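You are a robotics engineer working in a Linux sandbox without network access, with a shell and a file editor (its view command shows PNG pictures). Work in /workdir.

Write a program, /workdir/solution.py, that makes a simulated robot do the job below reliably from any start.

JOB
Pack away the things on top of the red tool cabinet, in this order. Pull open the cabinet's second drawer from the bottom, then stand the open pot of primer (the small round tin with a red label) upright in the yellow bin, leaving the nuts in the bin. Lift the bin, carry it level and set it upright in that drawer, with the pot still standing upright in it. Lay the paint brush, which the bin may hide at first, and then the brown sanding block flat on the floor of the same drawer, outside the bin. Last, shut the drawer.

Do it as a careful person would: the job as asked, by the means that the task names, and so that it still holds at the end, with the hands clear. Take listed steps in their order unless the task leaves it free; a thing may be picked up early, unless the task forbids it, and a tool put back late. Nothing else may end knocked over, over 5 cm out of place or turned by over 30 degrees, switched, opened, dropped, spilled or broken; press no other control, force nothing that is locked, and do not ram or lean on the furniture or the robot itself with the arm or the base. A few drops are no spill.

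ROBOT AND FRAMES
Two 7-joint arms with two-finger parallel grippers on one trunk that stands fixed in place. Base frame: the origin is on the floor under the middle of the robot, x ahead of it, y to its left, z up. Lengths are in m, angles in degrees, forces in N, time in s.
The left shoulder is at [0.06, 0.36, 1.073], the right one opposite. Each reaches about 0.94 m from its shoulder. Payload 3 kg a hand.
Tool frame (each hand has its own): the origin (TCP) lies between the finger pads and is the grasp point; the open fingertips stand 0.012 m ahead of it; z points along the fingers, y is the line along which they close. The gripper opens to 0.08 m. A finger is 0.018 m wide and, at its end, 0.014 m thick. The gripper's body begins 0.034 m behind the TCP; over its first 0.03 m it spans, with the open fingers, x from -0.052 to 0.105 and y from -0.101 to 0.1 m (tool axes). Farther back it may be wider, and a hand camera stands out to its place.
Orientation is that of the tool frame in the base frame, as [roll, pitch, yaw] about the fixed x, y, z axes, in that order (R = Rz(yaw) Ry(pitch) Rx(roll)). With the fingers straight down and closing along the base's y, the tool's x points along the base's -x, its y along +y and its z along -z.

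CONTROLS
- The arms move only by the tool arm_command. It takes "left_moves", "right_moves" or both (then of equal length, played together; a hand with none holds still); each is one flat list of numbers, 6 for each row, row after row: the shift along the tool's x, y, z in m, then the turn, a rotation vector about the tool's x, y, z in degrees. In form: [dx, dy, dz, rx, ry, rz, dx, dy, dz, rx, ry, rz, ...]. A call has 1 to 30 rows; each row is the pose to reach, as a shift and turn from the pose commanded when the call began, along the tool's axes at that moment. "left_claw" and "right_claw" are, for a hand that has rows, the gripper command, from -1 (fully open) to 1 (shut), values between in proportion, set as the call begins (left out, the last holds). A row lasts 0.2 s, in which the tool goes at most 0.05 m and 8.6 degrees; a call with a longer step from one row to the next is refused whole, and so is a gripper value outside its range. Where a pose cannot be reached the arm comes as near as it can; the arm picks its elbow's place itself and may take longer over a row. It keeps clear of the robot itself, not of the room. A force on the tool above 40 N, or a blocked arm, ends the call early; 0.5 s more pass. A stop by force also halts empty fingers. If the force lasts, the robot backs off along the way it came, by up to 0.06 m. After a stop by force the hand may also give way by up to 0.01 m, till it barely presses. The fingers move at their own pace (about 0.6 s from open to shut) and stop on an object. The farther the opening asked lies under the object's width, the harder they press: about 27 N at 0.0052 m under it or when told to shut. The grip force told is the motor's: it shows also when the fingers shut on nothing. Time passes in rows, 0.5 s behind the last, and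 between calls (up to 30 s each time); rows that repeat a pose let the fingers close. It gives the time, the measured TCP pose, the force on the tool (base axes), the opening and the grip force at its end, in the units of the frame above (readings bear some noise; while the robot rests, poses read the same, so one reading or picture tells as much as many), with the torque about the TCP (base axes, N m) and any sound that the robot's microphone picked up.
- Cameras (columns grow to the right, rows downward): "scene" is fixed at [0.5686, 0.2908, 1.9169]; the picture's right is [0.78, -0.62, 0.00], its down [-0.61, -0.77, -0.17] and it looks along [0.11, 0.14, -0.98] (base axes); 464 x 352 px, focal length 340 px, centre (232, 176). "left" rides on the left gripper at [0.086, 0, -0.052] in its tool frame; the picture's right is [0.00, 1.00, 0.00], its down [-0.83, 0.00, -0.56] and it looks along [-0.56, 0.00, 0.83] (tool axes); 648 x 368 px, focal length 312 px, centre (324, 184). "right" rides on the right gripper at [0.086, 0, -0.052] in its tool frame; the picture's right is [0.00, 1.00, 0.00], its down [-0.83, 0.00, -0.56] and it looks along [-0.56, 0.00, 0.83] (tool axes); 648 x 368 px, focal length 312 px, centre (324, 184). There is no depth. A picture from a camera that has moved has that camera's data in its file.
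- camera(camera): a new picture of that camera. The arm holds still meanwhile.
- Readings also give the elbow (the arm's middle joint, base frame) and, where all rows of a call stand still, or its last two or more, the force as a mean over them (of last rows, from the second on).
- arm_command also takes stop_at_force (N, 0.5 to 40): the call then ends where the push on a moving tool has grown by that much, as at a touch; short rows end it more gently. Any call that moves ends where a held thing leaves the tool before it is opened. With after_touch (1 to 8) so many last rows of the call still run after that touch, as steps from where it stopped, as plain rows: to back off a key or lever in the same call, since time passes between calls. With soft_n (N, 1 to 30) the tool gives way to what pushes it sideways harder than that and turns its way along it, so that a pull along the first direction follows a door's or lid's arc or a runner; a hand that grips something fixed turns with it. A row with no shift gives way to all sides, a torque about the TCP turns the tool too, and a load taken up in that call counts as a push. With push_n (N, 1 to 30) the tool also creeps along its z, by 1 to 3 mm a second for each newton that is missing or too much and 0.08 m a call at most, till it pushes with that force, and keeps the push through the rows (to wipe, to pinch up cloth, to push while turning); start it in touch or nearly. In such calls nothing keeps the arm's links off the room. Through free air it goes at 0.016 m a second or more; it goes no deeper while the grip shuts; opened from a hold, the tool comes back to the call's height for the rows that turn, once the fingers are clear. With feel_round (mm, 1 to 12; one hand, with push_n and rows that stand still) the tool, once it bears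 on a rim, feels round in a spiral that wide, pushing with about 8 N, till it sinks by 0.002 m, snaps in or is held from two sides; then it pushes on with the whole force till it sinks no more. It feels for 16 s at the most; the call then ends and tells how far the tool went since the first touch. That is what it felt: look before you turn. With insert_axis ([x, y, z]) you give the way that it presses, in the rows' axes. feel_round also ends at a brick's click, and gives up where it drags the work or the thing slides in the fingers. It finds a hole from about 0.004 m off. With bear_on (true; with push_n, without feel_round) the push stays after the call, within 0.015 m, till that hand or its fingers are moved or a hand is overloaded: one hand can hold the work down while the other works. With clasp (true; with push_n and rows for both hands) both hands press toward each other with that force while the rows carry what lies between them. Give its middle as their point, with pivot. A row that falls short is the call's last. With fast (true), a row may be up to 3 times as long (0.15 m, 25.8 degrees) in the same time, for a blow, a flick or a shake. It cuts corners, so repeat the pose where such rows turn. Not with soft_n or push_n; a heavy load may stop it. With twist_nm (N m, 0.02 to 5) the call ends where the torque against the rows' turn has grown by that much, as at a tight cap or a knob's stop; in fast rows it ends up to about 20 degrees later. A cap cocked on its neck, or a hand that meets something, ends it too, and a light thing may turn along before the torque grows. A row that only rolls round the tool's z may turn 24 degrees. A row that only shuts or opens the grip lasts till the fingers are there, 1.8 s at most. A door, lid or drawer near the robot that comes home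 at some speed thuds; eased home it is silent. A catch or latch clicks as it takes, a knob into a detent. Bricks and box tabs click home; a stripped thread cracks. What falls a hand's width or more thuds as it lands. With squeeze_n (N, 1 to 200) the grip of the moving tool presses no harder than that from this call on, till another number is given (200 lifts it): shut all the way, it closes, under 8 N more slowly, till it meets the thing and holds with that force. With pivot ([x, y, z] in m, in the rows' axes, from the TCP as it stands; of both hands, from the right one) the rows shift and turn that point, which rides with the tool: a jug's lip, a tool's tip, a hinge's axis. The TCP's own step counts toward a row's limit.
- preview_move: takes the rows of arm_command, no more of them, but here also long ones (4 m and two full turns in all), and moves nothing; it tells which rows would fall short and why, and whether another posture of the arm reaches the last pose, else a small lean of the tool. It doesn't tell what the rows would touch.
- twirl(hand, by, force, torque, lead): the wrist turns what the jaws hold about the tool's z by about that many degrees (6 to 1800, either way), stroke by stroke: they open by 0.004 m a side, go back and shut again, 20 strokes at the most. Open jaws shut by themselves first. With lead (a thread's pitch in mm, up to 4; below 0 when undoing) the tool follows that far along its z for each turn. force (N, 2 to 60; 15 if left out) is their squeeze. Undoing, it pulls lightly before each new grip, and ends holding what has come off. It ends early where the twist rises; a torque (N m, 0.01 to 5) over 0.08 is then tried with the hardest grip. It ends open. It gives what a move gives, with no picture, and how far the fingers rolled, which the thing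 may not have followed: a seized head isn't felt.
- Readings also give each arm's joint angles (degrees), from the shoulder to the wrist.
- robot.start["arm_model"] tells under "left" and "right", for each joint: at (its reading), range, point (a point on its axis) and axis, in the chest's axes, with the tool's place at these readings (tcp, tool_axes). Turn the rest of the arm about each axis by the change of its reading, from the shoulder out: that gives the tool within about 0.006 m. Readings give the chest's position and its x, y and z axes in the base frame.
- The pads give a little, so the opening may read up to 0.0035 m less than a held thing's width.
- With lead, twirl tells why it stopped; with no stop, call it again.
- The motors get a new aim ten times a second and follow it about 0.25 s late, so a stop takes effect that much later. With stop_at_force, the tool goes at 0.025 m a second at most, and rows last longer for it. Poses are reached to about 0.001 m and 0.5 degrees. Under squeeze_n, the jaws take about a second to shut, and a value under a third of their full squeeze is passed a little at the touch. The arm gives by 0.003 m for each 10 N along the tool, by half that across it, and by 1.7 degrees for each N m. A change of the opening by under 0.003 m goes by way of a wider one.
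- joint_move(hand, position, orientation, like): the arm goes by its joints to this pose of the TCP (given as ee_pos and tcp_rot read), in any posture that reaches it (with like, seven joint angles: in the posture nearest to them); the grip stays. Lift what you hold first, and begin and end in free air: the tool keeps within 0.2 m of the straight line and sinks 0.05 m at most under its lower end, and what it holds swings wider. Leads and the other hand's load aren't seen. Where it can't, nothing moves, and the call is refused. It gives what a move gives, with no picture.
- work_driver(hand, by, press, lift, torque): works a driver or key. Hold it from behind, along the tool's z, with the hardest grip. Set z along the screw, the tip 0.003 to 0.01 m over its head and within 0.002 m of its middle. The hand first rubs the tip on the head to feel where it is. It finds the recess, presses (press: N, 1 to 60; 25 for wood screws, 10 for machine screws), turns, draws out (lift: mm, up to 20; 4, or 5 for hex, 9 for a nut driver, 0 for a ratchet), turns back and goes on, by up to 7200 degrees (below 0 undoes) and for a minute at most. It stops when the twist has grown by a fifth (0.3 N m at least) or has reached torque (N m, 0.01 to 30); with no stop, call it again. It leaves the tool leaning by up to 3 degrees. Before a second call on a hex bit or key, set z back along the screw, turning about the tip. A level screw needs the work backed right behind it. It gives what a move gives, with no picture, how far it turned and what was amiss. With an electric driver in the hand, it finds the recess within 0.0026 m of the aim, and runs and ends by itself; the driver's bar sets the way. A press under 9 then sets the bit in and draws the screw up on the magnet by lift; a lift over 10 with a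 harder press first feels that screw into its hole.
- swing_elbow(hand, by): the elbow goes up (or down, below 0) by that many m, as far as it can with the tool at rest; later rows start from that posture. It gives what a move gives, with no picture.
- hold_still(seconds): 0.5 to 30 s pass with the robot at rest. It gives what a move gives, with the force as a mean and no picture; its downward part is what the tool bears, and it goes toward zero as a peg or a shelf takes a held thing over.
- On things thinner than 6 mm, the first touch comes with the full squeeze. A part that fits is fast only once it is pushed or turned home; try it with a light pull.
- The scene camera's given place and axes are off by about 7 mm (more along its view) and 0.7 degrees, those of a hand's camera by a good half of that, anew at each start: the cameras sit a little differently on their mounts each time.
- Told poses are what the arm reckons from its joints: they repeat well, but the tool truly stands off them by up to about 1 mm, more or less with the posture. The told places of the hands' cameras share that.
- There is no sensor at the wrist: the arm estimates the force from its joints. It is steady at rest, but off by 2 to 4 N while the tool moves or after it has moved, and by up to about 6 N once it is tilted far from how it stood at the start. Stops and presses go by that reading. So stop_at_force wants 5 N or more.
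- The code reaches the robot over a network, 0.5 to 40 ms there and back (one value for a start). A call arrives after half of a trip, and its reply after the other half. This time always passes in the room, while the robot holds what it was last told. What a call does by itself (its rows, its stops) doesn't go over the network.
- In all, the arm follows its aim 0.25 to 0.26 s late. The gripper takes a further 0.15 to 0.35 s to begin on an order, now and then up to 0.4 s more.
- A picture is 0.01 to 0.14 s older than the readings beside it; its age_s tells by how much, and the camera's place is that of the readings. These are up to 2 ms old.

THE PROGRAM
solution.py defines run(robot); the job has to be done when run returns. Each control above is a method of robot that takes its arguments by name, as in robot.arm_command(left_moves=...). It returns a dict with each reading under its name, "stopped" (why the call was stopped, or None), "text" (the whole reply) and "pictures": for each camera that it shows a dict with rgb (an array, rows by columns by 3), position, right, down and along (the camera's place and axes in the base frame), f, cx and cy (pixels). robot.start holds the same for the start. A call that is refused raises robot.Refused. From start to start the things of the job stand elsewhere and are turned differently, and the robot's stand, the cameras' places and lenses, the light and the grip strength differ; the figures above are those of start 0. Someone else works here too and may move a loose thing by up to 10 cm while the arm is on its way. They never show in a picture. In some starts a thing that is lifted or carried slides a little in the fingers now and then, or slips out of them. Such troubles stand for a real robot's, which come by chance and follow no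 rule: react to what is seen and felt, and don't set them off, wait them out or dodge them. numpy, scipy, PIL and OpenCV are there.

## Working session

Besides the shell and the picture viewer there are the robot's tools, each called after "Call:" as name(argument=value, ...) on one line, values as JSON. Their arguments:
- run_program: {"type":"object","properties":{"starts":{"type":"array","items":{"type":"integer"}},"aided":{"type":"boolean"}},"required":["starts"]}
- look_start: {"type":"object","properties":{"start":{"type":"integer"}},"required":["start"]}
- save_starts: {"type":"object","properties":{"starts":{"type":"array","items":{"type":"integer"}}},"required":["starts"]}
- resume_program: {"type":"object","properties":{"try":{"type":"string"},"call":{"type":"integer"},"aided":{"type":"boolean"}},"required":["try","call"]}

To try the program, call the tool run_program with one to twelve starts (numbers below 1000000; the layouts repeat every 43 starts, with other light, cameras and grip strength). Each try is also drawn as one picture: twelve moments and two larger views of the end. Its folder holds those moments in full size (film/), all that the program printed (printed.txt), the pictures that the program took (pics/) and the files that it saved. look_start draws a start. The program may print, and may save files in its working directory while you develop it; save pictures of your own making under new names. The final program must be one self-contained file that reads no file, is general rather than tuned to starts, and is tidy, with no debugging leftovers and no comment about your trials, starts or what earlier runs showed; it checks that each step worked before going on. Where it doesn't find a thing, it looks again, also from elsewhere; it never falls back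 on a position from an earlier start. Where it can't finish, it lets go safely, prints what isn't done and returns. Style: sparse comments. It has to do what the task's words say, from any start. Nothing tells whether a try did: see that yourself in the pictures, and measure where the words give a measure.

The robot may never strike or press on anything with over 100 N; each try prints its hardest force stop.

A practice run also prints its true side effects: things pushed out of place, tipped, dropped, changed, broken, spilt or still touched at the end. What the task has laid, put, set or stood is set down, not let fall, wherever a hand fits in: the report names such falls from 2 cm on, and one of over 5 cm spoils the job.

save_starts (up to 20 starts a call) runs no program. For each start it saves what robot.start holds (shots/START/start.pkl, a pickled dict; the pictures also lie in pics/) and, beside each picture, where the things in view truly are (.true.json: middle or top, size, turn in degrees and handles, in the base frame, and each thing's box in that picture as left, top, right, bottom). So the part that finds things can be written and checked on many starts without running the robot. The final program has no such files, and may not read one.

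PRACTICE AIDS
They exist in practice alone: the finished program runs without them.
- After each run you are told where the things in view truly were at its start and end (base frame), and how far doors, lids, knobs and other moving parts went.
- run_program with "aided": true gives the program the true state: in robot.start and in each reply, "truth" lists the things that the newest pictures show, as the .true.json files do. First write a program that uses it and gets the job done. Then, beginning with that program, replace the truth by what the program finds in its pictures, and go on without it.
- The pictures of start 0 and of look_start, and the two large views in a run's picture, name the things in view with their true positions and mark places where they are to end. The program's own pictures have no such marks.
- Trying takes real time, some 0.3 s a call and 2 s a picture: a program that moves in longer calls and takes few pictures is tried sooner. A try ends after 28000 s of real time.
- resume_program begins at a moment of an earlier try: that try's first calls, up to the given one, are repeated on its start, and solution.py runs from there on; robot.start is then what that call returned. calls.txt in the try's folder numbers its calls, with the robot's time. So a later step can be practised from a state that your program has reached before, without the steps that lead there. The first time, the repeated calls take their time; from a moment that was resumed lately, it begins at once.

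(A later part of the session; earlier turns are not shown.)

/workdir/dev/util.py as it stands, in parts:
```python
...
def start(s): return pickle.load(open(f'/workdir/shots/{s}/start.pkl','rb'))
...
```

```bash
cd /workdir; grep -v joint runs/018_start0/printed.txt | cut -c1-200 | sed -n 1,90p
```

```text
SURVEY out 0.000 true 0.000
  NOTE overview pot [0.947, 0.402, 0.997] -55.0 tilt 0 in hand [-0.041  0.185  0.361] pot tilt 0
  #13 16.1 l arm_c moves=4 claw=-0.5 p[0.698, 0.415, 1.319] F[-1.7, 1.5, -1.6] T[-0.07, -0.41, -0.08] w0.0601 0.1 q[80, 9, -85, 91, -15, 63, -134] 
  NOTE drawer pot [0.947, 0.402, 0.997] -55.0 tilt 0 in hand [-0.184  0.496  0.321] pot tilt 0
  #24 32.0 l arm_c moves=3 stop_at_force=10 p[0.57, 0.288, 0.545] F[-2.2, 1.5, -1.5] T[-0.24, -0.2, -0.2] w0.0601 0.1 q[32, 81, -2, 96, -103, 79, 88] 
  #25 33.8 l arm_c moves=4 claw=1.0 p[0.57, 0.288, 0.542] F[-0.7, -0.6, -5.6] T[-0.03, -0.39, -0.18] w0.0257 26.8 q[32, 82, -2, 96, -104, 79, 88] 
  NOTE drawergrip pot [0.947, 0.402, 0.997] -55.0 tilt 0 in hand [-0.185  0.498  0.282] pot tilt 0
  #27 37.1 l arm_c moves=14 p[0.458, 0.176, 0.542] F[1.7, 1.7, -12.0] T[0.37, -0.6, -0.01] w0.0257 27.6 q[41, 82, 8, 98, -93, 91, 89] 
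  #28 39.5 l arm_c moves=4 claw=-0.5 p[0.458, 0.176, 0.542] F[-1.5, 0.9, 0.1] T[-0.37, -0.26, -0.01] w0.0594 0.1 q[41, 82, 8, 98, -93, 91, 89] 
  #29 40.4 l arm_c moves=2 p[0.44, 0.158, 0.549] F[-1.9, 2.9, -1.4] T[-0.18, -0.24, -0.26] w0.0594 0.2 q[42, 81, 10, 99, -91, 92, 90] 
SURVEY out 0.158 true 0.158
  #38 53.3 l arm_c moves=4 claw=1.0 p[0.219, 0.268, 1.2] F[1.3, 0.0, -0.1] T[0.11, -0.01, 0.12] w0.0 20.7 q[30, -70, 0, 150, 0, 100, -60] 
  #47 66.0 l arm_c moves=3 stop_at_force=8 p[0.508, 0.225, 0.547] F[-0.6, 0.8, 1.1] T[-0.11, -0.09, -0.02] w0.0 20.1 q[20, 72, 11, 96, 112, -21, -46] 
  #48 70.3 l arm_c moves=19 p[0.35, 0.068, 0.548] F[1.1, 1.1, -0.7] T[-0.07, -0.12, -0.14] w0.0 20.6 q[40, 68, 14, 105, 117, -15, -28] 
  #49 71.5 l arm_c moves=3 p[0.371, 0.089, 0.592] F[-1.7, 0.3, -0.4] T[0.06, -0.33, -0.03] w0.0 20.4 q[33, 62, 17, 110, 123, -17, -38] 
SURVEY out 0.365 true 0.369
PLAN pot left cost 1.60 grasp [ 0.013 -0.048  0.067] tilt -28 place [0.29 0.09 0.96] -154 (0.06, 0.02, 0.0, 0.0) 21 cpu 8
  #58 86.2 l arm_c moves=4 claw=-1.0 p[0.218, 0.268, 1.2] F[-0.1, -0.7, 0.3] T[0.05, -0.11, 0.01] w0.0799 0.0 q[30, -70, 0, 150, 0, 100, -60] 
  #65 95.4 l arm_c moves=4 claw=0.1499999999999999 p[0.885, 0.384, 1.107] F[-0.2, -0.5, 0.1] T[-0.15, -0.11, 0.21] w0.0337 0.0 q[18, 49, -43, 56, 54, 67, -57] 
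  #66 96.5 l arm_c moves=3 p[0.903, 0.372, 1.062] F[-0.6, -1.5, 1.8] T[0.02, -0.05, 0.29] w0.0337 0.1 q[15, 55, -40, 51, 55, 66, -55] 
  #67 98.7 l arm_c moves=3 stop_at_force=8 p[0.919, 0.361, 1.027] F[0.8, -1.5, 1.7] T[0.25, 0.07, 0.34] w0.0337 0.1 q[13, 61, -38, 45, 55, 64, -54] 
  #68 100.6 l arm_c moves=4 claw=1.0 p[0.919, 0.361, 1.027] F[-1.0, -0.2, -0.2] T[0.11, -0.16, 0.06] w0.0043 26.5 q[13, 61, -38, 45, 55, 64, -54] 
  NOTE gripped pot [0.948, 0.402, 0.997] -56.0 tilt 0 in hand [0.013 0.05  0.027] pot tilt 0
  #70 102.2 l arm_c moves=5 p[0.92, 0.361, 1.046] F[0.1, -1.6, -4.0] T[-0.14, -0.08, 0.23] w0.0043 26.7 q[12, 61, -38, 42, 54, 66, -52] 
  NOTE lifted pot [0.947, 0.401, 1.015] -55.0 tilt 2 in hand [0.014 0.049 0.028] pot tilt 2
  #72 106.8 l arm_c moves=20 p[0.687, 0.536, 1.086] F[1.1, -1.2, -3.0] T[0.24, 0.13, 0.11] w0.0043 26.8 q[8, 29, -41, 83, 43, 90, -125] 
  #73 107.7 l arm_c moves=2 p[0.663, 0.56, 1.087] F[1.5, -1.5, -0.8] T[0.28, 0.25, 0.08] w0.0043 27.3 q[4, 29, -40, 82, 40, 95, -133] 
  NOTE over pot [0.71, 0.557, 1.055] -116.0 tilt 2 in hand [0.016 0.047 0.028] pot tilt 2
  #75 108.8 l arm_c moves=2 p[0.663, 0.561, 1.056] F[0.8, -0.4, -2.7] T[0.13, 0.08, 0.21] w0.0043 27.1 q[6, 31, -42, 85, 41, 92, -135] 
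  NOTE low pot [0.71, 0.557, 1.024] -115.0 tilt 3 in hand [0.015 0.047 0.029] pot tilt 3
  #77 111.1 l arm_c moves=9 stop_at_force=8.15 p[0.663, 0.56, 1.028] F[0.6, -1.2, 0.5] T[0.18, 0.0, 0.2] w0.0043 26.4 q[6, 31, -41, 88, 42, 88, -136] stopped in row 9 (left hand): the force on the too
  NOTE down pot [0.711, 0.557, 0.997] -115.0 tilt 0 in hand [0.014 0.048 0.028] pot tilt 0
  #79 112.9 l arm_c moves=4 claw=0.30000000000000004 p[0.663, 0.56, 1.028] F[1.8, -0.6, 2.2] T[0.13, 0.07, 0.25] w0.0281 0.1 q[6, 32, -40, 88, 42, 88, -136] 
  #80 114.0 l arm_c moves=3 p[0.665, 0.588, 1.08] F[0.3, -1.1, 1.9] T[0.08, -0.14, 0.15] w0.0281 0.1 q[1, 33, -40, 78, 41, 97, -135] 
  NOTE left pot [0.711, 0.556, 0.997] -116.0 tilt 0 in hand [0.014 0.048 0.087] pot tilt 0
SURVEY out 0.369 true 0.369
PLAN pot left cost 0.70 grasp [0.043 0.025 0.067] tilt 10 place [0.127 0.025 0.972] -109 (0.145, 0.02, 0.0, 0.0) 23 cpu 11
  #90 126.7 l arm_c moves=4 claw=-1.0 p[0.218, 0.268, 1.2] F[0.6, -0.8, 0.6] T[0.07, -0.07, 0.08] w0.0795 0.1 q[30, -70, 0, 150, 0, 100, -60] 
  #97 135.1 l arm_c moves=4 claw=0.1499999999999999 p[0.753, 0.524, 1.116] F[-1.7, -0.2, 0.3] T[-0.16, -0.38, -0.07] w0.0337 0.0 q[-19, 26, 10, 77, -14, 72, -115] 
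  #98 136.2 l arm_c moves=3 p[0.755, 0.534, 1.067] F[-0.8, -0.9, 0.3] T[0.09, -0.3, -0.12] w0.0337 0.1 q[-20, 28, 10, 82, -14, 66, -115] 
  #99 138.4 l arm_c moves=3 stop_at_force=8 p[0.758, 0.539, 1.026] F[-0.4, 0.4, 1.7] T[-0.09, -0.1, 0.16] w0.0337 0.1 q[-20, 30, 9, 84, -15, 62, -114] 
  #100 140.3 l arm_c moves=4 claw=1.0 p[0.758, 0.539, 1.027] F[-0.8, -0.5, 2.1] T[-0.16, 0.0, 0.05] w0.0046 27.3 q[-20, 31, 9, 83, -15, 63, -114] 
  NOTE gripped pot [0.712, 0.556, 0.997] -117.0 tilt 0 in hand [-0.004 -0.049  0.03 ] pot tilt 0
  #102 141.9 l arm_c moves=5 p[0.758, 0.54, 1.046] F[-0.6, 0.5, -4.2] T[-0.17, -0.49, -0.03] w0.0046 26.4 q[-20, 29, 10, 83, -14, 64, -115] 
  NOTE lifted pot [0.712, 0.557, 1.014] -116.0 tilt 3 in hand [-0.005 -0.049  0.032] pot tilt 3
  #104 146.5 l arm_c moves=20 p[0.693, 0.395, 1.172] F[-0.6, 1.5, -3.2] T[-0.25, -0.4, -0.01] w0.0046 27.2 q[-15, 10, 15, 93, -12, 72, -118] 
  #105 147.4 l arm_c moves=2 p[0.684, 0.368, 1.172] F[-0.5, 1.3, -3.9] T[-0.16, -0.36, 0.03] w0.0046 26.6 q[-14, 8, 16, 95, -12, 72, -118] 
  NOTE over pot [0.644, 0.395, 1.14] -131.0 tilt 3 in hand [-0.006 -0.049  0.032] pot tilt 3
  #107 149.6 l arm_c moves=8 p[0.684, 0.368, 1.068] F[-1.2, 0.0, -3.5] T[-0.14, -0.38, 0.02] w0.0046 27.2 q[-13, 11, 16, 107, -13, 58, -116] 
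  NOTE low pot [0.644, 0.395, 1.036] -131.0 tilt 3 in hand [-0.005 -0.049  0.032] pot tilt 3
  #109 151.8 l arm_c moves=9 stop_at_force=8.15 p[0.684, 0.367, 1.041] F[-0.1, 0.1, -1.4] T[0.1, -0.38, -0.01] w0.0046 26.1 q[-13, 12, 15, 109, -15, 55, -114] stopped in row 8 (left hand): the force o
  NOTE down pot [0.644, 0.395, 1.01] -131.0 tilt 1 in hand [-0.005 -0.049  0.031] pot tilt 1
  #111 153.6 l arm_c moves=4 claw=0.30000000000000004 p[0.684, 0.367, 1.041] F[0.3, 0.4, 0.1] T[0.02, -0.24, -0.05] w0.0277 0.0 q[-13, 12, 15, 109, -14, 55, -114] 
  #112 154.7 l arm_c moves=3 p[0.678, 0.358, 1.1] F[-0.4, 0.2, -0.7] T[0.02, -0.15, 0.0] w0.0277 0.1 q[-13, 8, 16, 105, -12, 62, -116] 
  NOTE left pot [0.644, 0.395, 1.009] -131.0 tilt 0 in hand [-0.004 -0.049  0.091] pot tilt 0
SURVEY out 0.369 true 0.369
PLAN bin left cost 0.63 grasp [ 0.    -0.07   0.105] tilt -0 place [-0.164 -0.19   0.366] 180 (0.035, 0.02, 0.0, 0.0) 43 cpu 11
  #119 162.4 l arm_c moves=4 claw=-1.0 p[0.218, 0.268, 1.2] F[0.4, 0.4, 0.4] T[-0.06, -0.18, 0.05] w0.0799 0.2 q[30, -70, 0, 150, 0, 100, -60] 
  #124 168.6 l arm_c moves=4 claw=0.25 p[0.59, 0.349, 1.155] F[-1.5, -0.4, 0.2] T[-0.07, -0.37, 0.01] w0.0297 0.1 q[-14, -6, 15, 113, 2, 73, -49] 
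  #125 169.7 l arm_c moves=3 p[0.591, 0.349, 1.104] F[0.2, 0.4, 0.6] T[0.03, -0.23, 0.01] w0.0297 0.1 q[-14, -4, 15, 119, 1, 66, -49] 
  #126 171.8 l arm_c moves=2 stop_at_force=8 p[0.591, 0.349, 1.064] F[-0.2, 0.7, 1.0] T[0.03, -0.28, 0.1] w0.0297 0.0 q[-14, -2, 15, 122, 1, 60, -48] 
  #127 173.8 l arm_c moves=4 claw=1.0 p[0.591, 0.349, 1.064] F[0.2, -0.3, 0.3] T[0.34, -0.27, 0.09] w0.003 26.6 q[-14, -3, 15, 123, 0, 59, -48] 
  NOTE gripped bin [0.646, 0.397, 1.022] 41.0 tilt 0 in hand [-0.     0.072  0.043] pot tilt 0
  #129 175.3 l arm_c moves=5 p[0.591, 0.35, 1.084] F[-0.2, 0.0, -8.6] T[-0.41, 0.15, -0.01] w0.0053 27.0 q[-13, -5, 15, 123, -1, 59, -47] 
  NOTE lifted bin [0.643, 0.394, 1.035] 41.0 tilt 6 in hand [-0.     0.065  0.053] pot tilt 6
  #131 179.9 l arm_c moves=20 p[0.527, 0.129, 1.098] F[0.8, 0.7, -8.0] T[-0.02, 0.48, 0.09] w0.0063 27.2 q[2, -8, 24, 124, 1, 60, -66] 
  #132 184.5 l arm_c moves=20 p[0.529, 0.072, 0.892] F[-0.5, 0.2, -7.3] T[0.2, 0.13, 0.13] w0.0063 26.9 q[3, 16, 28, 130, -15, 32, -79] 
  #133 187.8 l arm_c moves=14 p[0.54, 0.085, 0.685] F[-0.1, 0.3, -6.7] T[0.28, 0.1, 0.17] w0.0063 27.1 q[12, 46, 12, 120, -36, 12, -80] 
  NOTE over bin [0.588, 0.038, 0.633] -45.0 tilt 8 in hand [0.    0.063 0.057] pot tilt 8
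  #135 191.3 l arm_c moves=14 p[0.539, 0.086, 0.501] F[0.5, 0.1, -8.3] T[0.35, 0.24, 0.14] w0.0063 27.0 q[19, 76, 5, 96, -37, 4, -78] 
  NOTE low bin [0.586, 0.039, 0.449] -45.0 tilt 8 in hand [0.    0.063 0.057] pot tilt 8
  #137 193.7 l arm_c moves=9 stop_at_force=12.56 p[0.54, 0.085, 0.471] F[-0.4, -0.8, -6.6] T[0.41, -0.01, -0.06] w0.0036 27.0 q[19, 82, 5, 90, -36, 5, -79] stopped in row 9 (left hand): the force on t
  NOTE down bin [0.592, 0.033, 0.429] -45.0 tilt 0 in hand [0.    0.07  0.048] pot tilt 0
  #139 195.4 l arm_c moves=4 claw=0.30000000000000004 p[0.54, 0.085, 0.471] F[0.5, 0.1, 0.6] T[-0.01, -0.22, -0.03] w0.0277 0.1 q[19, 82, 5, 90, -36, 5, -79] 
  #140 196.6 l arm_c moves=3 p[0.536, 0.089, 0.53] F[0.8, -0.4, -0.7] T[0.14, -0.11, 0.13] w0.0277 0.1 q[19, 71, 5, 102, -38, 4, -77] 
  NOTE left bin [0.593, 0.033, 0.429] -45.0 tilt 0 in hand [0.001 0.071 0.108] pot tilt 0
SURVEY out 0.369 true 0.369
  MOVED pot [ 0.003 -0.003 -0.   ] 0 tilt 0
  MOVED bin [ 0.004 -0.004  0.001] 0 tilt 0
PLAN brush left cost 1.25 grasp [0.035 0.    0.016] tilt 12 place [-0.165  0.01   0.366] 180 (0.06, 0.02, 0.0, 0.0) 52 cpu 20
  #151 217.0 l arm_c moves=4 claw=-1.0 p[0.218, 0.268, 1.199] F[-0.2, -1.5, 0.3] T[0.17, -0.33, 0.05] w0.0799 0.0 q[30, -70, 0, 150, 0, 100, -60] 
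  #159 226.7 l arm_c moves=3 p[0.811, 0.624, 1.013] F[-0.6, 0.2, 1.9] T[0.01, -0.3, 0.14] w0.0799 0.1 q[-15, 52, -13, 50, 22, 76, 106] 
  #160 228.7 l arm_c moves=2 stop_at_force=8 p[0.817, 0.618, 0.975] F[0.6, -1.1, 1.5] T[0.09, -0.16, 0.11] w0.0799 0.2 q[-16, 54, -10, 51, 20, 72, 106] 
  #161 230.5 l arm_c moves=4 claw=1.0 p[0.817, 0.618, 0.975] F[-0.1, -1.1, 1.3] T[0.04, -0.21, 0.12] w0.0505 27.0 q[-16, 54, -10, 51, 20, 72, 106] 
  NOTE gripped brush [0.793, 0.643, 0.968] -46.0 tilt 0 in hand [-0.035  0.    -0.   ] pot tilt 0
  #163 232.8 l arm_c moves=5 p[0.818, 0.618, 0.995] F[0.0, -0.3, -1.4] T[-0.05, -0.18, 0.06] w0.0 16.3 q[-16, 54, -10, 50, 20, 74, 107] stopped in row 5 (left hand): the held thing left the tool; the 
  #164 234.7 l arm_c moves=4 claw=-0.8750000000000002 p[0.818, 0.618, 0.995] F[0.1, 0.0, -1.4] T[0.0, -0.23, 0.15] w0.0752 0.1 q[-16, 54, -10, 50, 20, 74, 107] 
  #165 236.1 l arm_c moves=4 p[0.809, 0.627, 1.054] F[0.6, -0.2, -0.6] T[0.07, -0.17, 0.17] w0.0752 0.2 q[-18, 52, -10, 43, 20, 81, 108] 
SURVEY out 0.369 true 0.369
PLAN brush left cost 1.33 grasp [0.035 0.    0.016] tilt 12 place [-0.165  0.01   0.366] 180 (0.06, 0.02, 0.0, 0.0) 52 cpu 26
```

```bash
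cd /workdir; grep -n -E "PLAN|NOTE (gripped|lifted|over|low|down|left) (bin|brush)|stopped|MOVED|SURVEY" runs/018_start14/printed.txt | cut -c1-260 | sed -n 1,60p; for n in 019 020 021 022 023 024 025; do echo == $n; cat runs/${n}_start14/printed.txt | cut -c1-200 | head -8; done
```

```text
7:SURVEY out 0.000 true 0.000
43:SURVEY out 0.159 true 0.159
60:SURVEY out 0.365 true 0.370
61:PLAN bin left cost 0.53 grasp [ 0.    -0.07   0.105] tilt -0 place [0.17 0.18 0.96] 90 (0.035, 0.02, 0.0, 0.0) 17 cpu 7
72:  NOTE gripped bin [0.677, 0.252, 1.023] -135.0 tilt 0 in hand [-0.001 -0.073  0.042] pot tilt 0
74:  NOTE lifted bin [0.677, 0.25, 1.045] -135.0 tilt 2 in hand [-0.001 -0.072  0.044] pot tilt 0
76:  NOTE over bin [0.56, 0.39, 1.063] -135.0 tilt 3 in hand [-0.001 -0.072  0.043] pot tilt 0
78:  NOTE low bin [0.561, 0.39, 1.058] -135.0 tilt 3 in hand [-0.001 -0.072  0.043] pot tilt 0
79:  #79 113.9 l arm_c moves=9 stop_at_force=12.56 p[0.614, 0.444, 1.064] F[-0.2, -0.2, -3.0] T[0.22, -0.36, 0.04] w0.0029 36.1 q[-114, -47, 86, 110, 48, 84, -86] stopped in row 9 (left hand): the force on the tool changed by as much as was asked; the commande
80:  NOTE down bin [0.561, 0.39, 1.026] -135.0 tilt 3 in hand [-0.001 -0.072  0.044] pot tilt 0
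83:  NOTE left bin [0.559, 0.39, 1.022] -135.0 tilt 0 in hand [-0.001 -0.072  0.108] pot tilt 0
89:SURVEY out 0.370 true 0.370
90:  MOVED bin [-0.005 -0.004 -0.   ] 0 tilt 0
91:PLAN pot left cost 1.20 grasp [ 0.048 -0.013  0.067] tilt 45 place [ 0.14 -0.03  0.96] 150 (0.035, 0.02, 0.0, 0.0) 20 cpu 10
111:  #110 158.4 l arm_c moves=9 stop_at_force=8.15 p[0.643, 0.225, 1.027] F[1.3, 2.1, 1.5] T[-0.08, 0.12, 0.15] w0.0035 36.0 q[-94, -82, 85, 99, 38, 82, -102] stopped in row 9 (left hand): the force on the tool changed by as much as was asked; the commanded p
123:SURVEY out 0.370 true 0.370
124:PLAN pot left cost 0.93 grasp [-0.035 -0.035  0.067] tilt 10 place [0.163 0.18  0.972] -120 (0.145, 0.02, 0.0, 0.0) 39 cpu 17
145:  #144 214.5 l arm_c moves=9 stop_at_force=8.15 p[0.516, 0.415, 1.04] F[0.6, -1.0, -2.9] T[0.04, -0.02, -0.07] w0.0027 36.1 q[71, 82, -112, 126, 71, 112, 1] stopped in row 9 (left hand): the force on the tool changed by as much as was asked; the commanded 
159:SURVEY out 0.370 true 0.370
160:PLAN bin left cost 0.64 grasp [0.    0.07  0.105] tilt -0 place [-0.165 -0.19   0.366] -0 (0.035, 0.02, 0.0, 0.0) 48 cpu 18
168:  NOTE gripped bin [0.561, 0.392, 1.022] -135.0 tilt 0 in hand [0.    0.072 0.043] pot tilt 0
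170:  NOTE lifted bin [0.561, 0.393, 1.043] -135.0 tilt 1 in hand [0.    0.071 0.046] pot tilt 1
171:  #170 247.0 l arm_c moves=20 p[0.49, 0.29, 1.1] F[-0.2, -1.4, 0.5] T[0.17, 0.0, -0.1] w0.0 25.1 q[12, -23, -1, 139, -5, 61, -39] stopped in row 8 (left hand): the held thing left the tool; the commanded pose is now the measured one
174:  NOTE left bin [0.546, 0.392, 1.022] -135.0 tilt 0 in hand [0.046 0.099 0.148] pot tilt 0
177:SURVEY out 0.370 true 0.370
178:  MOVED pot [-0.001  0.014  0.   ] 0 tilt 0
179:  MOVED bin [-0.013  0.002  0.   ] 0 tilt 0
180:PLAN bin left cost 0.64 grasp [0.    0.07  0.105] tilt -0 place [-0.165 -0.19   0.366] -0 (0.035, 0.02, 0.0, 0.0) 48 cpu 19
188:  NOTE gripped bin [0.548, 0.394, 1.022] -135.0 tilt 0 in hand [-0.     0.072  0.044] pot tilt 0
190:  NOTE lifted bin [0.547, 0.394, 1.041] -135.0 tilt 1 in hand [-0.     0.069  0.047] pot tilt 1
192:  #189 275.4 l arm_c moves=20 p[0.512, -0.033, 1.104] F[-0.3, -0.6, -0.8] T[-0.07, -0.12, 0.07] w0.0 27.7 q[28, 5, 14, 108, -4, 63, -54] stopped in row 13 (left hand): the held thing left the tool; the commanded pose is now the measured one heard: thud, th
195:  NOTE left bin [0.503, 0.003, 0.44] -175.0 tilt 89 in hand [ 0.035 -0.066  0.72 ] pot tilt 88
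199:SURVEY out 0.370 true 0.374
200:  MOVED bin [-0.043 -0.389 -0.582] 40 tilt 89
201:PLAN brush left cost 4.00 grasp [0.035 0.    0.016] tilt -12 place [-0.227  0.17   0.366] 60 (0.145, 0.02, -360.0, 0.0) 60 cpu 30
211:  NOTE gripped brush [0.835, 0.474, 0.968] -43.0 tilt 0 in hand [ 0.036 -0.001 -0.001] pot tilt 88
213:  NOTE lifted brush [0.834, 0.474, 0.989] -43.0 tilt 1 in hand [ 0.036 -0.001 -0.001] pot tilt 88
214:  #210 314.9 l arm_c moves=20 p[0.731, 0.374, 1.122] F[-0.1, 0.4, 1.3] T[-0.06, 0.03, 0.02] w0.0 25.4 q[2, 19, -7, 88, 15, 71, -81] stopped in row 20 (left hand): the held thing left the tool; the commanded pose is now the measured one heard: thud
217:  NOTE left brush [0.797, 0.454, 0.968] -60.0 tilt 179 in hand [0.085 0.086 0.199] pot tilt 88
222:SURVEY out 0.374 true 0.374
223:  MOVED pot [-0.042 -0.456 -0.589] 0 tilt 88
224:  MOVED brush [-0.038 -0.02   0.   ] 17 tilt 179
225:PLAN brush left cost 2.97 grasp [0.035 0.    0.014] tilt -0 place [-0.227  0.17   0.366] -60 (0.035, 0.02, 0.0, 0.0) 49 cpu 52
235:  NOTE gripped brush [0.796, 0.454, 0.968] -60.0 tilt 179 in hand [ 0.035 -0.001  0.005] pot tilt 88
237:  NOTE lifted brush [0.797, 0.454, 0.989] -60.0 tilt 180 in hand [ 0.035 -0.     0.005] pot tilt 88
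238:  #232 367.3 l arm_c moves=20 p[0.581, 0.275, 1.009] F[-0.4, -1.3, 1.5] T[0.07, -0.02, 0.14] w0.0 24.8 q[8, 1, 2, 127, 0, 52, -36] stopped in row 20 (left hand): the held thing left the tool; the commanded pose is now the measured one
241:  NOTE left brush [0.569, 0.31, 0.968] -46.0 tilt 179 in hand [0.033 0.016 0.101] pot tilt 88
245:SURVEY out 0.374 true 0.374
246:  MOVED brush [-0.228 -0.144  0.   ] 14 tilt 179
247:PLAN brush left cost 2.86 grasp [0.035 0.    0.016] tilt 12 place [-0.227  0.17   0.366] -60 (0.035, 0.02, 0.0, 0.0) 40 cpu 59
255:  NOTE gripped brush [0.569, 0.31, 0.968] -47.0 tilt 179 in hand [0.033 0.    0.015] pot tilt 88
257:  NOTE lifted brush [0.569, 0.31, 0.986] -47.0 tilt 179 in hand [ 0.033 -0.001  0.016] pot tilt 88
263:  NOTE over brush [0.29, 0.107, 0.584] -15.0 tilt 174 in hand [0.032 0.    0.019] pot tilt 88
265:  NOTE low brush [0.289, 0.107, 0.374] -15.0 tilt 179 in hand [ 0.033 -0.     0.016] pot tilt 88
267:  NOTE down brush [0.294, 0.105, 0.378] -15.0 tilt 177 in hand [ 0.032 -0.     0.017] pot tilt 88
270:  NOTE left brush [0.294, 0.106, 0.374] -14.0 tilt 179 in hand [0.031 0.    0.08 ] pot tilt 88
281:SURVEY out 0.374 true 0.374
282:PLAN sanding block left cost 1.18 grasp [0.    0.    0.026] tilt -0 place [-0.107  0.17   0.366] -150 (0.035, 0.02, 0.0, 0.0) 49 cpu 69
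305:  #298 478.7 l arm_c moves=9 stop_at_force=5.45 p[0.375, 0.192, 0.392] F[0.2, -0.1, 1.3] T[0.02, -0.09, 0.05] w0.0613 36.0 q[27, 90, 2, 108, 7, -19, 95] stopped in row 8 (left hand): the force on the tool changed by as much as was asked; the commanded pose
320:SURVEY out 0.374 true 0.374
== 019
Traceback (most recent call last):
  File "solution.py", line 135, in run
    show('start')
    ~~~~^^^^^^^^^
== 020
== 021
== 022
== 023
== 024
== 025
```

```bash
cd /workdir; for n in 020 021 022 023 024 025; do echo == $n; ls runs/${n}_start14 | tr '\n' ' ' | cut -c1-150; echo; cut -c1-170 runs/${n}_start14/log.txt | tail -n 14; done; tail -n 25 solution.py
```

```text
== 020
calls.txt film film.png log.txt pics printed.txt solution.py 

start 246.1 inhand [0.0003 0.0704 0.0462] tilt 1 yaw -135.0 z 1.043 F [-1.1, -0.6, -8.5] [-0.36, 0.35, -0.04] 0.0032 36.0
hold 248.7 inhand [-0.0004  0.0698  0.0463] tilt 1 yaw -135.0 z 1.043 F [-1.1, -0.8, -8.3] [-0.35, 0.34, -0.1] 0.0033 35.8
hold 251.2 inhand [-0.0004  0.0698  0.0463] tilt 0 yaw -135.0 z 1.043 F [-0.6, -0.3, -8.8] [-0.38, 0.42, -0.11] 0.0033 35.6
hold 253.8 inhand [0.0003 0.0689 0.0463] tilt 0 yaw -135.0 z 1.043 F [-0.8, -0.4, -8.4] [-0.37, 0.4, -0.14] 0.0033 36.4
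hold 256.3 inhand [0.0003 0.0689 0.0463] tilt 0 yaw -135.0 z 1.043 F [-0.7, 0.7, -8.7] [-0.48, 0.43, -0.12] 0.0034 36.2
hold 258.9 inhand [0.0003 0.069  0.0463] tilt 0 yaw -135.0 z 1.043 F [-1.0, 0.1, -9.3] [-0.43, 0.39, -0.15] 0.0034 35.9
hold 261.4 inhand [0.0003 0.0689 0.0473] tilt 0 yaw -135.0 z 1.042 F [-1.1, 0.2, -8.6] [-0.45, 0.4, -0.16] 0.0034 36.1
up 262.2 inhand [0.0002 0.069  0.0467] tilt 0 yaw -135.0 z 1.048 F [-0.6, -0.1, -8.4] [-0.5, 0.29, -0.05] 0.0034 35.8
up 263.1 inhand [-0.      0.0756  0.0804] tilt 0 yaw -134.0 z 1.022 F [-1.1, 0.8, 2.7] [-0.07, -0.17, -0.03] 0.0 25.2
stopped in row 1 (left hand): the held thing left the tool; the commanded pose is now the measured one
up 264.1 inhand [0.0004 0.0754 0.0819] tilt 0 yaw -134.0 z 1.022 F [0.4, 0.8, 1.6] [-0.26, -0.02, -0.01] 0.0 25.0
move 265.0 inhand [0.0287 0.0762 0.0823] tilt 0 yaw -134.0 z 1.022 F [-1.1, 0.3, 0.6] [0.01, -0.12, -0.14] 0.0 25.7
move 266.7 inhand [0.0559 0.075  0.0815] tilt 0 yaw -134.0 z 1.022 F [-0.9, 0.1, 0.3] [0.03, 0.13, -0.02] 0.0 24.9
move 267.8 inhand [0.0844 0.0756 0.0815] tilt 0 yaw -134.0 z 1.022 F [-1.5, 0.9, -0.5] [0.0, -0.19, 0.11] 0.0 25.1
== 021
calls.txt film film.png log.txt pics printed.txt solution.py 

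start 268.8 inhand [-0.0005  0.0692  0.0476] tilt 1 yaw -135.0 z 1.042 F [-0.2, -0.1, -8.0] [-0.38, 0.5, 0.16] 0.0035 36.4
up 269.6 inhand [0.0008 0.0691 0.0483] tilt 1 yaw -135.0 z 1.055 F [0.1, 0.3, -9.0] [-0.54, 0.5, -0.02] 0.0035 35.9
move 270.5 inhand [-0.0001  0.0686  0.0488] tilt 1 yaw -135.0 z 1.054 F [0.9, 0.3, -8.1] [-0.43, 0.56, 0.11] 0.0037 36.1
move 271.4 inhand [-0.0004  0.0684  0.0483] tilt 1 yaw -135.0 z 1.055 F [-0.9, 0.8, -8.0] [-0.52, 0.38, -0.05] 0.0037 36.0
move 272.9 inhand [-0.      0.0689  0.0493] tilt 1 yaw -135.0 z 1.054 F [-0.9, 0.3, -8.2] [-0.4, 0.4, -0.03] 0.0037 35.8
move 273.6 inhand [0.0003 0.0685 0.0481] tilt 1 yaw -135.0 z 1.054 F [-0.2, 0.9, -8.9] [-0.53, 0.27, -0.08] 0.0037 35.6
move 274.4 inhand [-0.0007  0.0685  0.0487] tilt 1 yaw -135.0 z 1.054 F [-0.3, 0.6, -6.6] [-0.48, 0.49, 0.06] 0.0037 36.5
move 275.1 inhand [-0.0001  0.0686  0.0486] tilt 1 yaw -135.0 z 1.054 F [0.4, 0.8, -8.4] [-0.57, 0.7, 0.04] 0.0037 36.3
move 275.9 inhand [0.0006 0.0682 0.0487] tilt 2 yaw -135.0 z 1.054 F [0.0, 1.0, -7.6] [-0.63, 0.53, 0.06] 0.0037 36.3
move 276.6 inhand [-0.0004  0.0685  0.0488] tilt 2 yaw -135.0 z 1.054 F [-0.4, 1.6, -8.0] [-0.59, 0.5, 0.04] 0.0039 35.6
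move 277.4 inhand [0.0002 0.0681 0.0484] tilt 2 yaw -135.0 z 1.054 F [0.1, 1.0, -8.0] [-0.47, 0.59, 0.08] 0.0039 35.8
move 278.1 inhand [0.     0.0688 0.0486] tilt 2 yaw -135.0 z 1.054 F [-0.7, 0.3, -7.5] [-0.45, 0.54, -0.13] 0.0039 35.8
move 278.9 inhand [-0.0001  0.0685  0.0491] tilt 2 yaw -135.0 z 1.053 F [0.1, 0.6, -8.2] [-0.43, 0.58, -0.02] 0.0039 36.0
move 279.6 inhand [0.0002 0.0685 0.0488] tilt 2 yaw -135.0 z 1.054 F [-1.5, 1.6, -8.5] [-0.65, 0.29, 0.01] 0.0039 35.9
== 022
calls.txt film film.png log.txt pics printed.txt solution.py 

start 273.4 inhand [-0.0007  0.0685  0.0491] tilt 0 yaw -166.0 z 1.056 F [-0.8, 0.0, -8.2] [0.02, 0.68, -0.01] 0.0039 36.4
[{'name': 'primer pot', 'centre': [0.576, 0.134, 1.042], 'size': [0.104, 0.101, 0.074], 'yaw': -75.0, 'tilt': 0, 'foot_top_z': [1.005, 1.08]}, {'name': 'nut bin', 'top': 
[[-0.23514175  0.96829816  0.08430314  0.4924    ]
 [ 0.97195952  0.23409948  0.02218392  0.1126    ]
 [ 0.00174533  0.08715561 -0.99619318  1.0989    ]
 [ 0.          0.          0.          1.        ]]
== 023
calls.txt film film.png log.txt pics printed.txt solution.py 

move 336.3 inhand [0.0001 0.0685 0.0491] tilt 2 yaw -135.0 z 1.069 F [-1.8, 0.8, -6.8] [-0.75, 0.31, 0.01] 0.0039 35.7
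move 338.6 inhand [-0.      0.0684  0.0486] tilt 2 yaw -135.0 z 1.07 F [-0.3, -0.8, -8.9] [-0.31, 0.53, -0.18] 0.0039 35.4
move 341.0 inhand [-0.0002  0.0685  0.0489] tilt 2 yaw -135.0 z 1.07 F [-0.9, 0.9, -7.3] [-0.57, 0.47, -0.05] 0.0039 35.7
move 344.1 inhand [0.0004 0.0678 0.0493] tilt 2 yaw -135.0 z 1.069 F [0.1, 0.2, -7.8] [-0.53, 0.52, 0.05] 0.0039 35.6
move 347.2 inhand [0.0003 0.0682 0.0496] tilt 2 yaw -135.0 z 1.069 F [-1.2, 0.6, -8.2] [-0.52, 0.26, -0.04] 0.0039 36.4
move 350.3 inhand [-0.0002  0.0681  0.0489] tilt 2 yaw -135.0 z 1.07 F [-0.6, -0.4, -7.5] [-0.36, 0.33, 0.02] 0.0039 36.1
move 352.6 inhand [0.0005 0.0684 0.0495] tilt 2 yaw -135.0 z 1.069 F [0.0, 0.9, -9.4] [-0.51, 0.43, 0.04] 0.0039 35.7
move 355.0 inhand [0.0006 0.0681 0.0497] tilt 2 yaw -135.0 z 1.069 F [0.1, -0.5, -9.0] [-0.34, 0.4, -0.13] 0.0039 35.9
move 358.1 inhand [0.0002 0.068  0.0497] tilt 2 yaw -135.0 z 1.069 F [-0.5, -0.2, -8.2] [-0.29, 0.46, -0.1] 0.0039 35.4
move 360.4 inhand [0.0002 0.068  0.0488] tilt 2 yaw -135.0 z 1.07 F [0.6, 0.3, -8.0] [-0.51, 0.44, -0.08] 0.0039 36.0
move 362.8 inhand [0.0005 0.068  0.0493] tilt 2 yaw -135.0 z 1.069 F [-1.9, -0.4, -8.6] [-0.33, 0.2, -0.09] 0.0039 36.1
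move 365.1 inhand [0.0004 0.0679 0.0495] tilt 2 yaw -135.0 z 1.069 F [0.9, -0.8, -7.4] [-0.5, 0.59, -0.02] 0.0039 35.5
move 367.5 inhand [-0.      0.068   0.0493] tilt 2 yaw -135.0 z 1.069 F [-0.7, 0.3, -8.2] [-0.56, 0.44, -0.06] 0.0039 35.9
move 369.8 inhand [0.0007 0.0676 0.05  ] tilt 2 yaw -135.0 z 1.069 F [0.3, 1.0, -8.6] [-0.52, 0.53, -0.03] 0.0039 35.4
== 024
calls.txt film film.png log.txt pics printed.txt solution.py 

start 367.6 inhand [ 0.0321 -0.1148  0.0259] tilt 0 yaw -75.0 z 0.968 F [-0.3, -1.0, -0.1] [-0.02, -0.05, 0.16] 0.0 28.4
up 368.5 inhand [ 0.032  -0.1143  0.0455] tilt 0 yaw -75.0 z 0.968 F [-0.3, 0.0, 0.0] [-0.06, -0.04, -0.1] 0.0 28.5
move 370.3 inhand [ 0.0262 -0.0254  0.0454] tilt 0 yaw -75.0 z 0.968 F [0.1, 0.5, 0.6] [-0.05, 0.01, -0.11] 0.0 28.3
== 025
calls.txt film film.png log.txt pics printed.txt solution.py 

move 335.8 inhand [ 0.0361 -0.0007  0.0015] tilt 6 yaw -67.0 z 1.007 F [-0.2, 0.4, -0.1] [-0.03, -0.03, 0.08] 0.0503 35.8
move 337.7 inhand [ 0.0357 -0.001   0.0023] tilt 3 yaw -43.0 z 1.006 F [-0.7, 0.2, -0.6] [0.03, -0.13, 0.04] 0.0503 35.2
move 340.2 inhand [ 0.0353 -0.0008  0.0018] tilt 6 yaw -67.0 z 1.007 F [-0.7, -0.3, 0.1] [0.16, -0.05, 0.04] 0.0503 35.7
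move 342.3 inhand [ 0.0357 -0.0007  0.0017] tilt 3 yaw -43.0 z 1.006 F [-1.0, 0.2, 0.0] [0.04, -0.14, 0.03] 0.0503 35.9
move 344.0 inhand [ 0.0359 -0.0009  0.0018] tilt 6 yaw -67.0 z 1.006 F [0.4, -0.2, -0.2] [0.0, 0.0, 0.05] 0.0503 34.9
move 345.8 inhand [ 0.036  -0.001   0.0014] tilt 3 yaw -43.0 z 1.006 F [-1.4, 0.1, -0.7] [-0.09, -0.22, -0.02] 0.0503 35.3
move 347.5 inhand [ 0.0355 -0.      0.0016] tilt 6 yaw -67.0 z 1.006 F [0.3, 0.4, -1.1] [0.12, 0.03, 0.06] 0.0503 35.7
move 349.3 inhand [ 0.0355 -0.0003  0.0015] tilt 3 yaw -43.0 z 1.006 F [-0.5, -0.2, -0.7] [0.01, -0.12, 0.02] 0.0503 35.4
move 351.1 inhand [ 0.0353 -0.0011  0.0015] tilt 6 yaw -67.0 z 1.006 F [0.7, 0.5, -0.9] [0.14, 0.03, -0.07] 0.0503 35.5
move 353.6 inhand [ 0.0363 -0.0006  0.0016] tilt 3 yaw -43.0 z 1.006 F [-1.2, 0.5, -0.6] [-0.01, -0.04, 0.11] 0.0503 35.5
move 355.4 inhand [ 0.0354 -0.0003  0.002 ] tilt 6 yaw -67.0 z 1.006 F [0.8, 0.8, -0.2] [0.0, 0.2, -0.05] 0.0503 35.3
move 357.2 inhand [ 0.0357 -0.0008  0.0016] tilt 3 yaw -43.0 z 1.007 F [0.0, 0.7, -0.9] [0.0, -0.06, 0.07] 0.0503 36.1
move 359.1 inhand [ 0.0355 -0.001   0.0035] tilt 7 yaw -68.0 z 1.005 F [-0.4, 0.5, -1.4] [-0.11, -0.06, 0.09] 0.0503 35.5
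move 360.8 inhand [ 0.0366 -0.0002  0.0039] tilt 6 yaw -43.0 z 1.006 F [-1.5, 0.2, 1.1] [-0.07, -0.23, -0.05] 0.0503 35.2
    e=''
    if control=='joint_move': e='dq %.1f'%np.abs(arm.q-args['like']).max()
    else: e=' '.join(f'{k}={(np.round(v,2) if not k.endswith("moves") else len(v)//6)}' for k,v in args.items()).replace(arm.side+'_','')
    LOG(f"  #{_N[0]} {reply['clock']} {arm.side[0]} {control[:5]} {e} p{arm.read('ee_pos').round(3).tolist()} F{arm.read('ft_force').tolist()} T{arm.read('ft_torque').tolist()} w{arm.opening} {arm.read('finger_force')} q{arm.q.round().astype(int).tolist()}",(reply['stopped'] or '').split(';')[0].replace('stopped in ','STOP '), *[l for l in reply['text'].split('\n') if 'heard' in l])
def SAVE(name,p):
    _pk.dump(p,open(name+'.pkl','wb'))

def run(robot):
    rd=dict(robot.start); rd['pictures']={'left':robot.camera(camera='left')['pictures']['left']}
    class R: pass
    robot.start.setdefault('arm_model',None)
    def T(): return pose(rd['left_ee_pos'],Rotation.from_euler('xyz',rd['left_tcp_rot'],degrees=True).as_matrix())
    def show(tag):
        rd.update(robot.camera(camera='left')); rep=rd
        t=[t for t in rep['truth'] if t['name']=='paint brush' and 'top' not in t][0]
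        LOG(tag,rep['clock'],'inhand',apply(inv(T()),t['centre']).round(4),'tilt',t['tilt'],'yaw',t['yaw'],'z',t['centre'][2],'F',rep['left_ft_force'],rep['left_ft_torque'],rep['left_grip_width'],rep['left_finger_force'])
    def mv(d,n,a=0):
        v=T()[:3,:3].T@np.array(d,float)
        rep=robot.arm_command(left_moves=[float(x) for k in range(1,n+1) for x in (*(v*k/n),0,0,a*k/n)]); rd.update(rep)
        if rep['stopped']: LOG(rep['stopped'])
    rd.update(robot.hold_still(seconds=.5)); show('start')
    mv((0,0,.02),2); show('up')
    for k in range(24):
        mv(np.array((-.08,-.04,0))*(-1)**k,6,25*(-1)**k*(k>7)); show('move')
        if rd['left_grip_width']<.001: break
```

```bash
cd /workdir; for s in 0 2 27 14; do echo == $s; grep -v joint runs/018_start$s/printed.txt | sed -n '/indrawer/,$p' | grep -v NOTE | sed 's/stopped in row//; s/(left hand)//; s/the force on the tool changed by as much as was asked; the commanded pose is now the measured one/TOUCH/' | cut -c1-220; done; python -c "
import sys; sys.path.insert(0,'dev'); import util; print(util.start(0)['arm_model']['left']['range'])"; grep -h -i refused runs/018_start8/printed.txt | cut -c1-300 | head -2
```

```text
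== 0
  #248 361.9 l arm_c moves=4 claw=1.0 p[0.429, 0.146, 0.725] F[-0.9, 0.2, -0.8] T[0.01, -0.4, -0.09] w0.0 20.9 q[59, 33, -22, 139, -73, 23, -24] 
  #255 376.1 l arm_c moves=30 p[0.49, 0.208, 0.548] F[-4.3, -1.0, -1.4] T[-0.25, -0.54, -0.21] w0.0 20.9 q[13, 64, 12, 114, -111, 49, -188] 
  #256 378.2 l arm_c moves=7 p[0.54, 0.258, 0.546] F[-4.8, -1.3, -1.6] T[-0.05, -0.48, -0.12] w0.0 21.7 q[14, 67, 7, 109, -112, 52, -189] 
  #257 380.5 l arm_c moves=8 stop_at_force=18 p[0.558, 0.276, 0.547] F[-3.4, -0.2, 0.8] T[-0.02, -0.45, -0.03] w0.0 21.5 q[12, 67, 6, 108, -115, 51, -190]  8 : the force on the tool changed by as much as was asked; the c
  #258 381.4 l arm_c moves=2 p[0.541, 0.258, 0.547] F[-1.1, 1.1, -2.5] T[-0.05, -0.56, -0.11] w0.0 22.0 q[14, 66, 8, 110, -113, 52, -189] 
SURVEY out 0.000 true -0.000
  MOVED pot [0.005 0.004 0.   ] 0 tilt 0
  MOVED bin [0.004 0.004 0.   ] 0 tilt 0
== 2
  #247 366.9 r arm_c moves=4 claw=0.1499999999999999 p[0.346, -0.298, 0.722] F[3.3, 0.1, 1.1] T[-0.01, 0.54, 0.05] w0.0342 0.1 q[-8, 24, 14, 158, -12, 18, 18] 
  #253 376.6 r arm_c moves=4 stop_at_force=10 p[0.299, -0.595, 0.494] F[2.1, -1.1, -0.5] T[0.1, 0.25, 0.19] w0.0342 0.1 q[-55, 73, 1, 108, -142, 2, -92] 
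  #254 377.6 r arm_c moves=4 claw=1.0 p[0.299, -0.598, 0.495] F[1.4, 0.1, -1.1] T[0.02, -0.18, 0.17] w0.0096 41.0 q[-55, 73, 1, 108, -142, 1, -92]  1 (right hand): the force on the tool passed its limit at 40 N (the read
  #256 380.8 r arm_c moves=13 p[0.448, -0.598, 0.494] F[1.1, 1.0, 0.1] T[0.16, 0.37, 0.06] w0.0102 2.7 q[-19, 84, -23, 82, -120, -26, -78] 
  #257 382.5 r arm_c moves=4 claw=0.1499999999999999 p[0.448, -0.599, 0.494] F[2.6, -0.5, 0.1] T[0.12, 0.39, 0.02] w0.0342 0.1 q[-19, 84, -23, 82, -120, -26, -78] 
  #258 383.4 r arm_c moves=2 p[0.448, -0.599, 0.534] F[2.8, -1.7, -0.6] T[0.18, 0.38, 0.11] w0.0342 0.2 q[-19, 77, -22, 90, -121, -25, -80] 
SURVEY out 0.220 true 0.266
  #276 404.5 r arm_c moves=4 claw=1.0 p[0.237, -0.407, 1.2] F[1.9, -2.2, 0.1] T[0.09, 0.14, -0.09] w0.0 30.4 q[-16, -70, 0, 150, 0, 100, 59] 
  #290 426.9 r arm_c moves=28 p[0.515, -0.099, 0.547] F[1.8, -5.1, -2.7] T[0.13, -0.08, 0.46] w0.0 30.7 q[48, 68, -11, 107, -139, 37, -175] 
  #291 429.4 r arm_c moves=8 stop_at_force=18 p[0.541, -0.099, 0.546] F[3.6, -3.7, -1.8] T[0.05, 0.06, 0.24] w0.0 31.2 q[46, 69, -11, 102, -140, 34, -177]  8 (right hand): the force on the tool changed by as much as was 
  #292 430.3 r arm_c moves=2 p[0.516, -0.1, 0.546] F[4.8, -3.4, -2.6] T[0.01, 0.12, 0.3] w0.0 30.8 q[48, 68, -11, 106, -139, 37, -175] 
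SURVEY out 0.000 true -0.000
  MOVED bin [0.007 0.    0.   ] 0 tilt 0
  MOVED sanding block [0.005 0.    0.   ] 0 tilt 0
== 27
  #238 364.4 l arm_c moves=4 claw=0.1499999999999999 p[0.237, 0.313, 1.2] F[1.8, -0.4, 0.8] T[0.33, 0.28, -0.11] w0.0339 0.0 q[14, -70, 0, 150, 0, 100, 0] 
  #247 377.0 l arm_c moves=3 stop_at_force=10 p[0.297, 0.044, 0.494] F[2.7, -0.6, 0.8] T[0.15, 0.3, -0.03] w0.0339 0.1 q[1, 83, 31, 113, -114, 34, -57] 
  #248 378.0 l arm_c moves=4 claw=1.0 p[0.297, 0.048, 0.494] F[1.7, -1.1, 1.6] T[0.18, 0.6, -0.31] w0.0097 31.0 q[1, 83, 30, 113, -114, 34, -57]  1 : the force on the tool passed its limit at 40 N (the readings are from 
  #250 381.2 l arm_c moves=13 p[0.448, 0.048, 0.495] F[-0.4, -0.7, -0.3] T[-0.01, 0.35, -0.24] w0.0101 1.0 q[-3, 84, 31, 98, -92, 32, -87] 
  #251 382.9 l arm_c moves=4 claw=0.1499999999999999 p[0.448, 0.048, 0.495] F[1.7, -0.3, 1.1] T[0.1, 0.34, -0.26] w0.0339 0.0 q[-3, 84, 31, 98, -92, 32, -87] 
  #252 383.8 l arm_c moves=2 p[0.448, 0.048, 0.535] F[2.0, -0.3, -0.9] T[0.15, 0.27, -0.32] w0.0339 0.1 q[-5, 79, 33, 104, -92, 33, -86] 
SURVEY out 0.220 true 0.359
  #268 402.2 l arm_c moves=4 claw=0.1499999999999999 p[0.237, 0.312, 1.199] F[3.4, 0.0, -0.7] T[0.08, 0.39, -0.14] w0.0339 0.0 q[15, -70, 0, 150, 0, 100, 0] 
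  #277 414.9 l arm_c moves=3 stop_at_force=10 p[0.308, 0.044, 0.494] F[1.4, 0.4, 1.3] T[0.33, 0.12, -0.25] w0.0339 0.0 q[4, 81, 28, 112, -111, 30, -57] 
  #278 416.0 l arm_c moves=4 claw=1.0 p[0.31, 0.048, 0.494] F[2.5, -0.1, 0.9] T[0.33, 0.18, -0.27] w0.0097 30.2 q[4, 81, 28, 112, -111, 30, -58]  1 : the force on the tool passed its limit at 40 N (the readings are from 
  #280 419.0 l arm_c moves=12 p[0.448, 0.048, 0.494] F[-1.7, -2.1, 0.3] T[0.32, 0.05, -0.31] w0.0101 2.7 q[-1, 83, 29, 98, -90, 29, -87] 
  #281 420.7 l arm_c moves=4 claw=0.1499999999999999 p[0.448, 0.048, 0.494] F[-0.2, -0.2, -0.5] T[0.24, 0.04, -0.23] w0.0339 0.1 q[-1, 83, 29, 98, -90, 29, -87] 
  #282 421.6 l arm_c moves=2 p[0.448, 0.048, 0.534] F[1.5, -0.2, -0.8] T[0.2, 0.11, -0.2] w0.0339 0.0 q[-2, 77, 30, 104, -89, 30, -86] 
SURVEY out 0.220 true 0.263
  #294 439.4 r arm_c moves=4 claw=1.0 p[0.244, -0.36, 1.2] F[0.6, 1.1, 0.0] T[-0.16, 0.02, 0.07] w0.0 16.6 q[0, -70, 0, 150, 0, 100, 0] 
  #306 458.9 r arm_c moves=29 p[0.514, -0.149, 0.547] F[-1.9, 2.0, -0.5] T[-0.23, 0.07, -0.19] w0.0 16.3 q[39, 66, -7, 112, -147, 43, -175] 
  #307 461.2 r arm_c moves=8 stop_at_force=18 p[0.54, -0.15, 0.546] F[-0.2, 1.7, 1.3] T[-0.12, 0.21, -0.22] w0.0 17.3 q[37, 67, -7, 108, -149, 39, -176]  8 (right hand): the force on the tool changed by as much as was as
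  #308 462.1 r arm_c moves=2 p[0.516, -0.15, 0.546] F[3.1, 2.4, 1.3] T[-0.07, 0.55, -0.19] w0.0 17.0 q[39, 66, -7, 112, -148, 43, -174] 
SURVEY out 0.000 true -0.000
  MOVED brush [0.005 0.    0.   ] 1 tilt 0
== 14
  #325 509.9 r arm_c moves=4 claw=1.0 p[0.243, -0.36, 1.2] F[0.1, -0.4, -0.8] T[0.11, 0.07, -0.03] w0.0 28.0 q[0, -70, 0, 150, 0, 100, 0] 
  #334 525.5 r arm_c moves=30 p[0.625, -0.081, 0.54] F[-0.7, -3.3, -0.2] T[0.05, 0.1, 0.12] w0.0 27.9 q[7, 79, 13, 90, 146, 50, -4] 
  #335 527.6 r arm_c moves=8 p[0.682, -0.025, 0.54] F[0.3, -4.0, -2.8] T[0.07, -0.18, 0.05] w0.0 27.7 q[12, 88, 15, 70, 145, 46, 0] 
  #336 529.8 r arm_c moves=8 stop_at_force=18 p[0.702, -0.007, 0.54] F[-0.1, -3.5, 3.2] T[0.32, -0.22, 0.35] w0.0 28.1 q[15, 92, 15, 61, 144, 42, 3]  8 (right hand): the force on the tool changed by as much as was asked;
  #337 530.4 r arm_c moves=2 p[0.701, -0.007, 0.54] F[1.1, -0.3, 0.3] T[0.09, 0.08, 0.03] w0.014 0.0 q[15, 92, 15, 61, 144, 42, 3]  1 (right hand): the force on the tool passed its limit at 40 N (the readings are from af
SURVEY out 0.000 true -0.000
  MOVED brush [0.004 0.004 0.   ] 1 tilt 179
  MOVED sanding block [0.003 0.004 0.   ] 1 tilt 0
[[-164.0, 164.0], [-99.0, 99.0], [-164.0, 164.0], [6.0, 174.0], [-164.0, 164.0], [-33.0, 179.0], [-209.0, 119.0]]
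   REFUSED right [ 97.1 -77.7 -87.8 164.9 -86.3  82.8  69.1] it found no way there; nothing moved
   REFUSED right [ 92.7 -65.5 -80.6 165.9 -77.1  72.5  64.4] it found no way there; nothing moved
```

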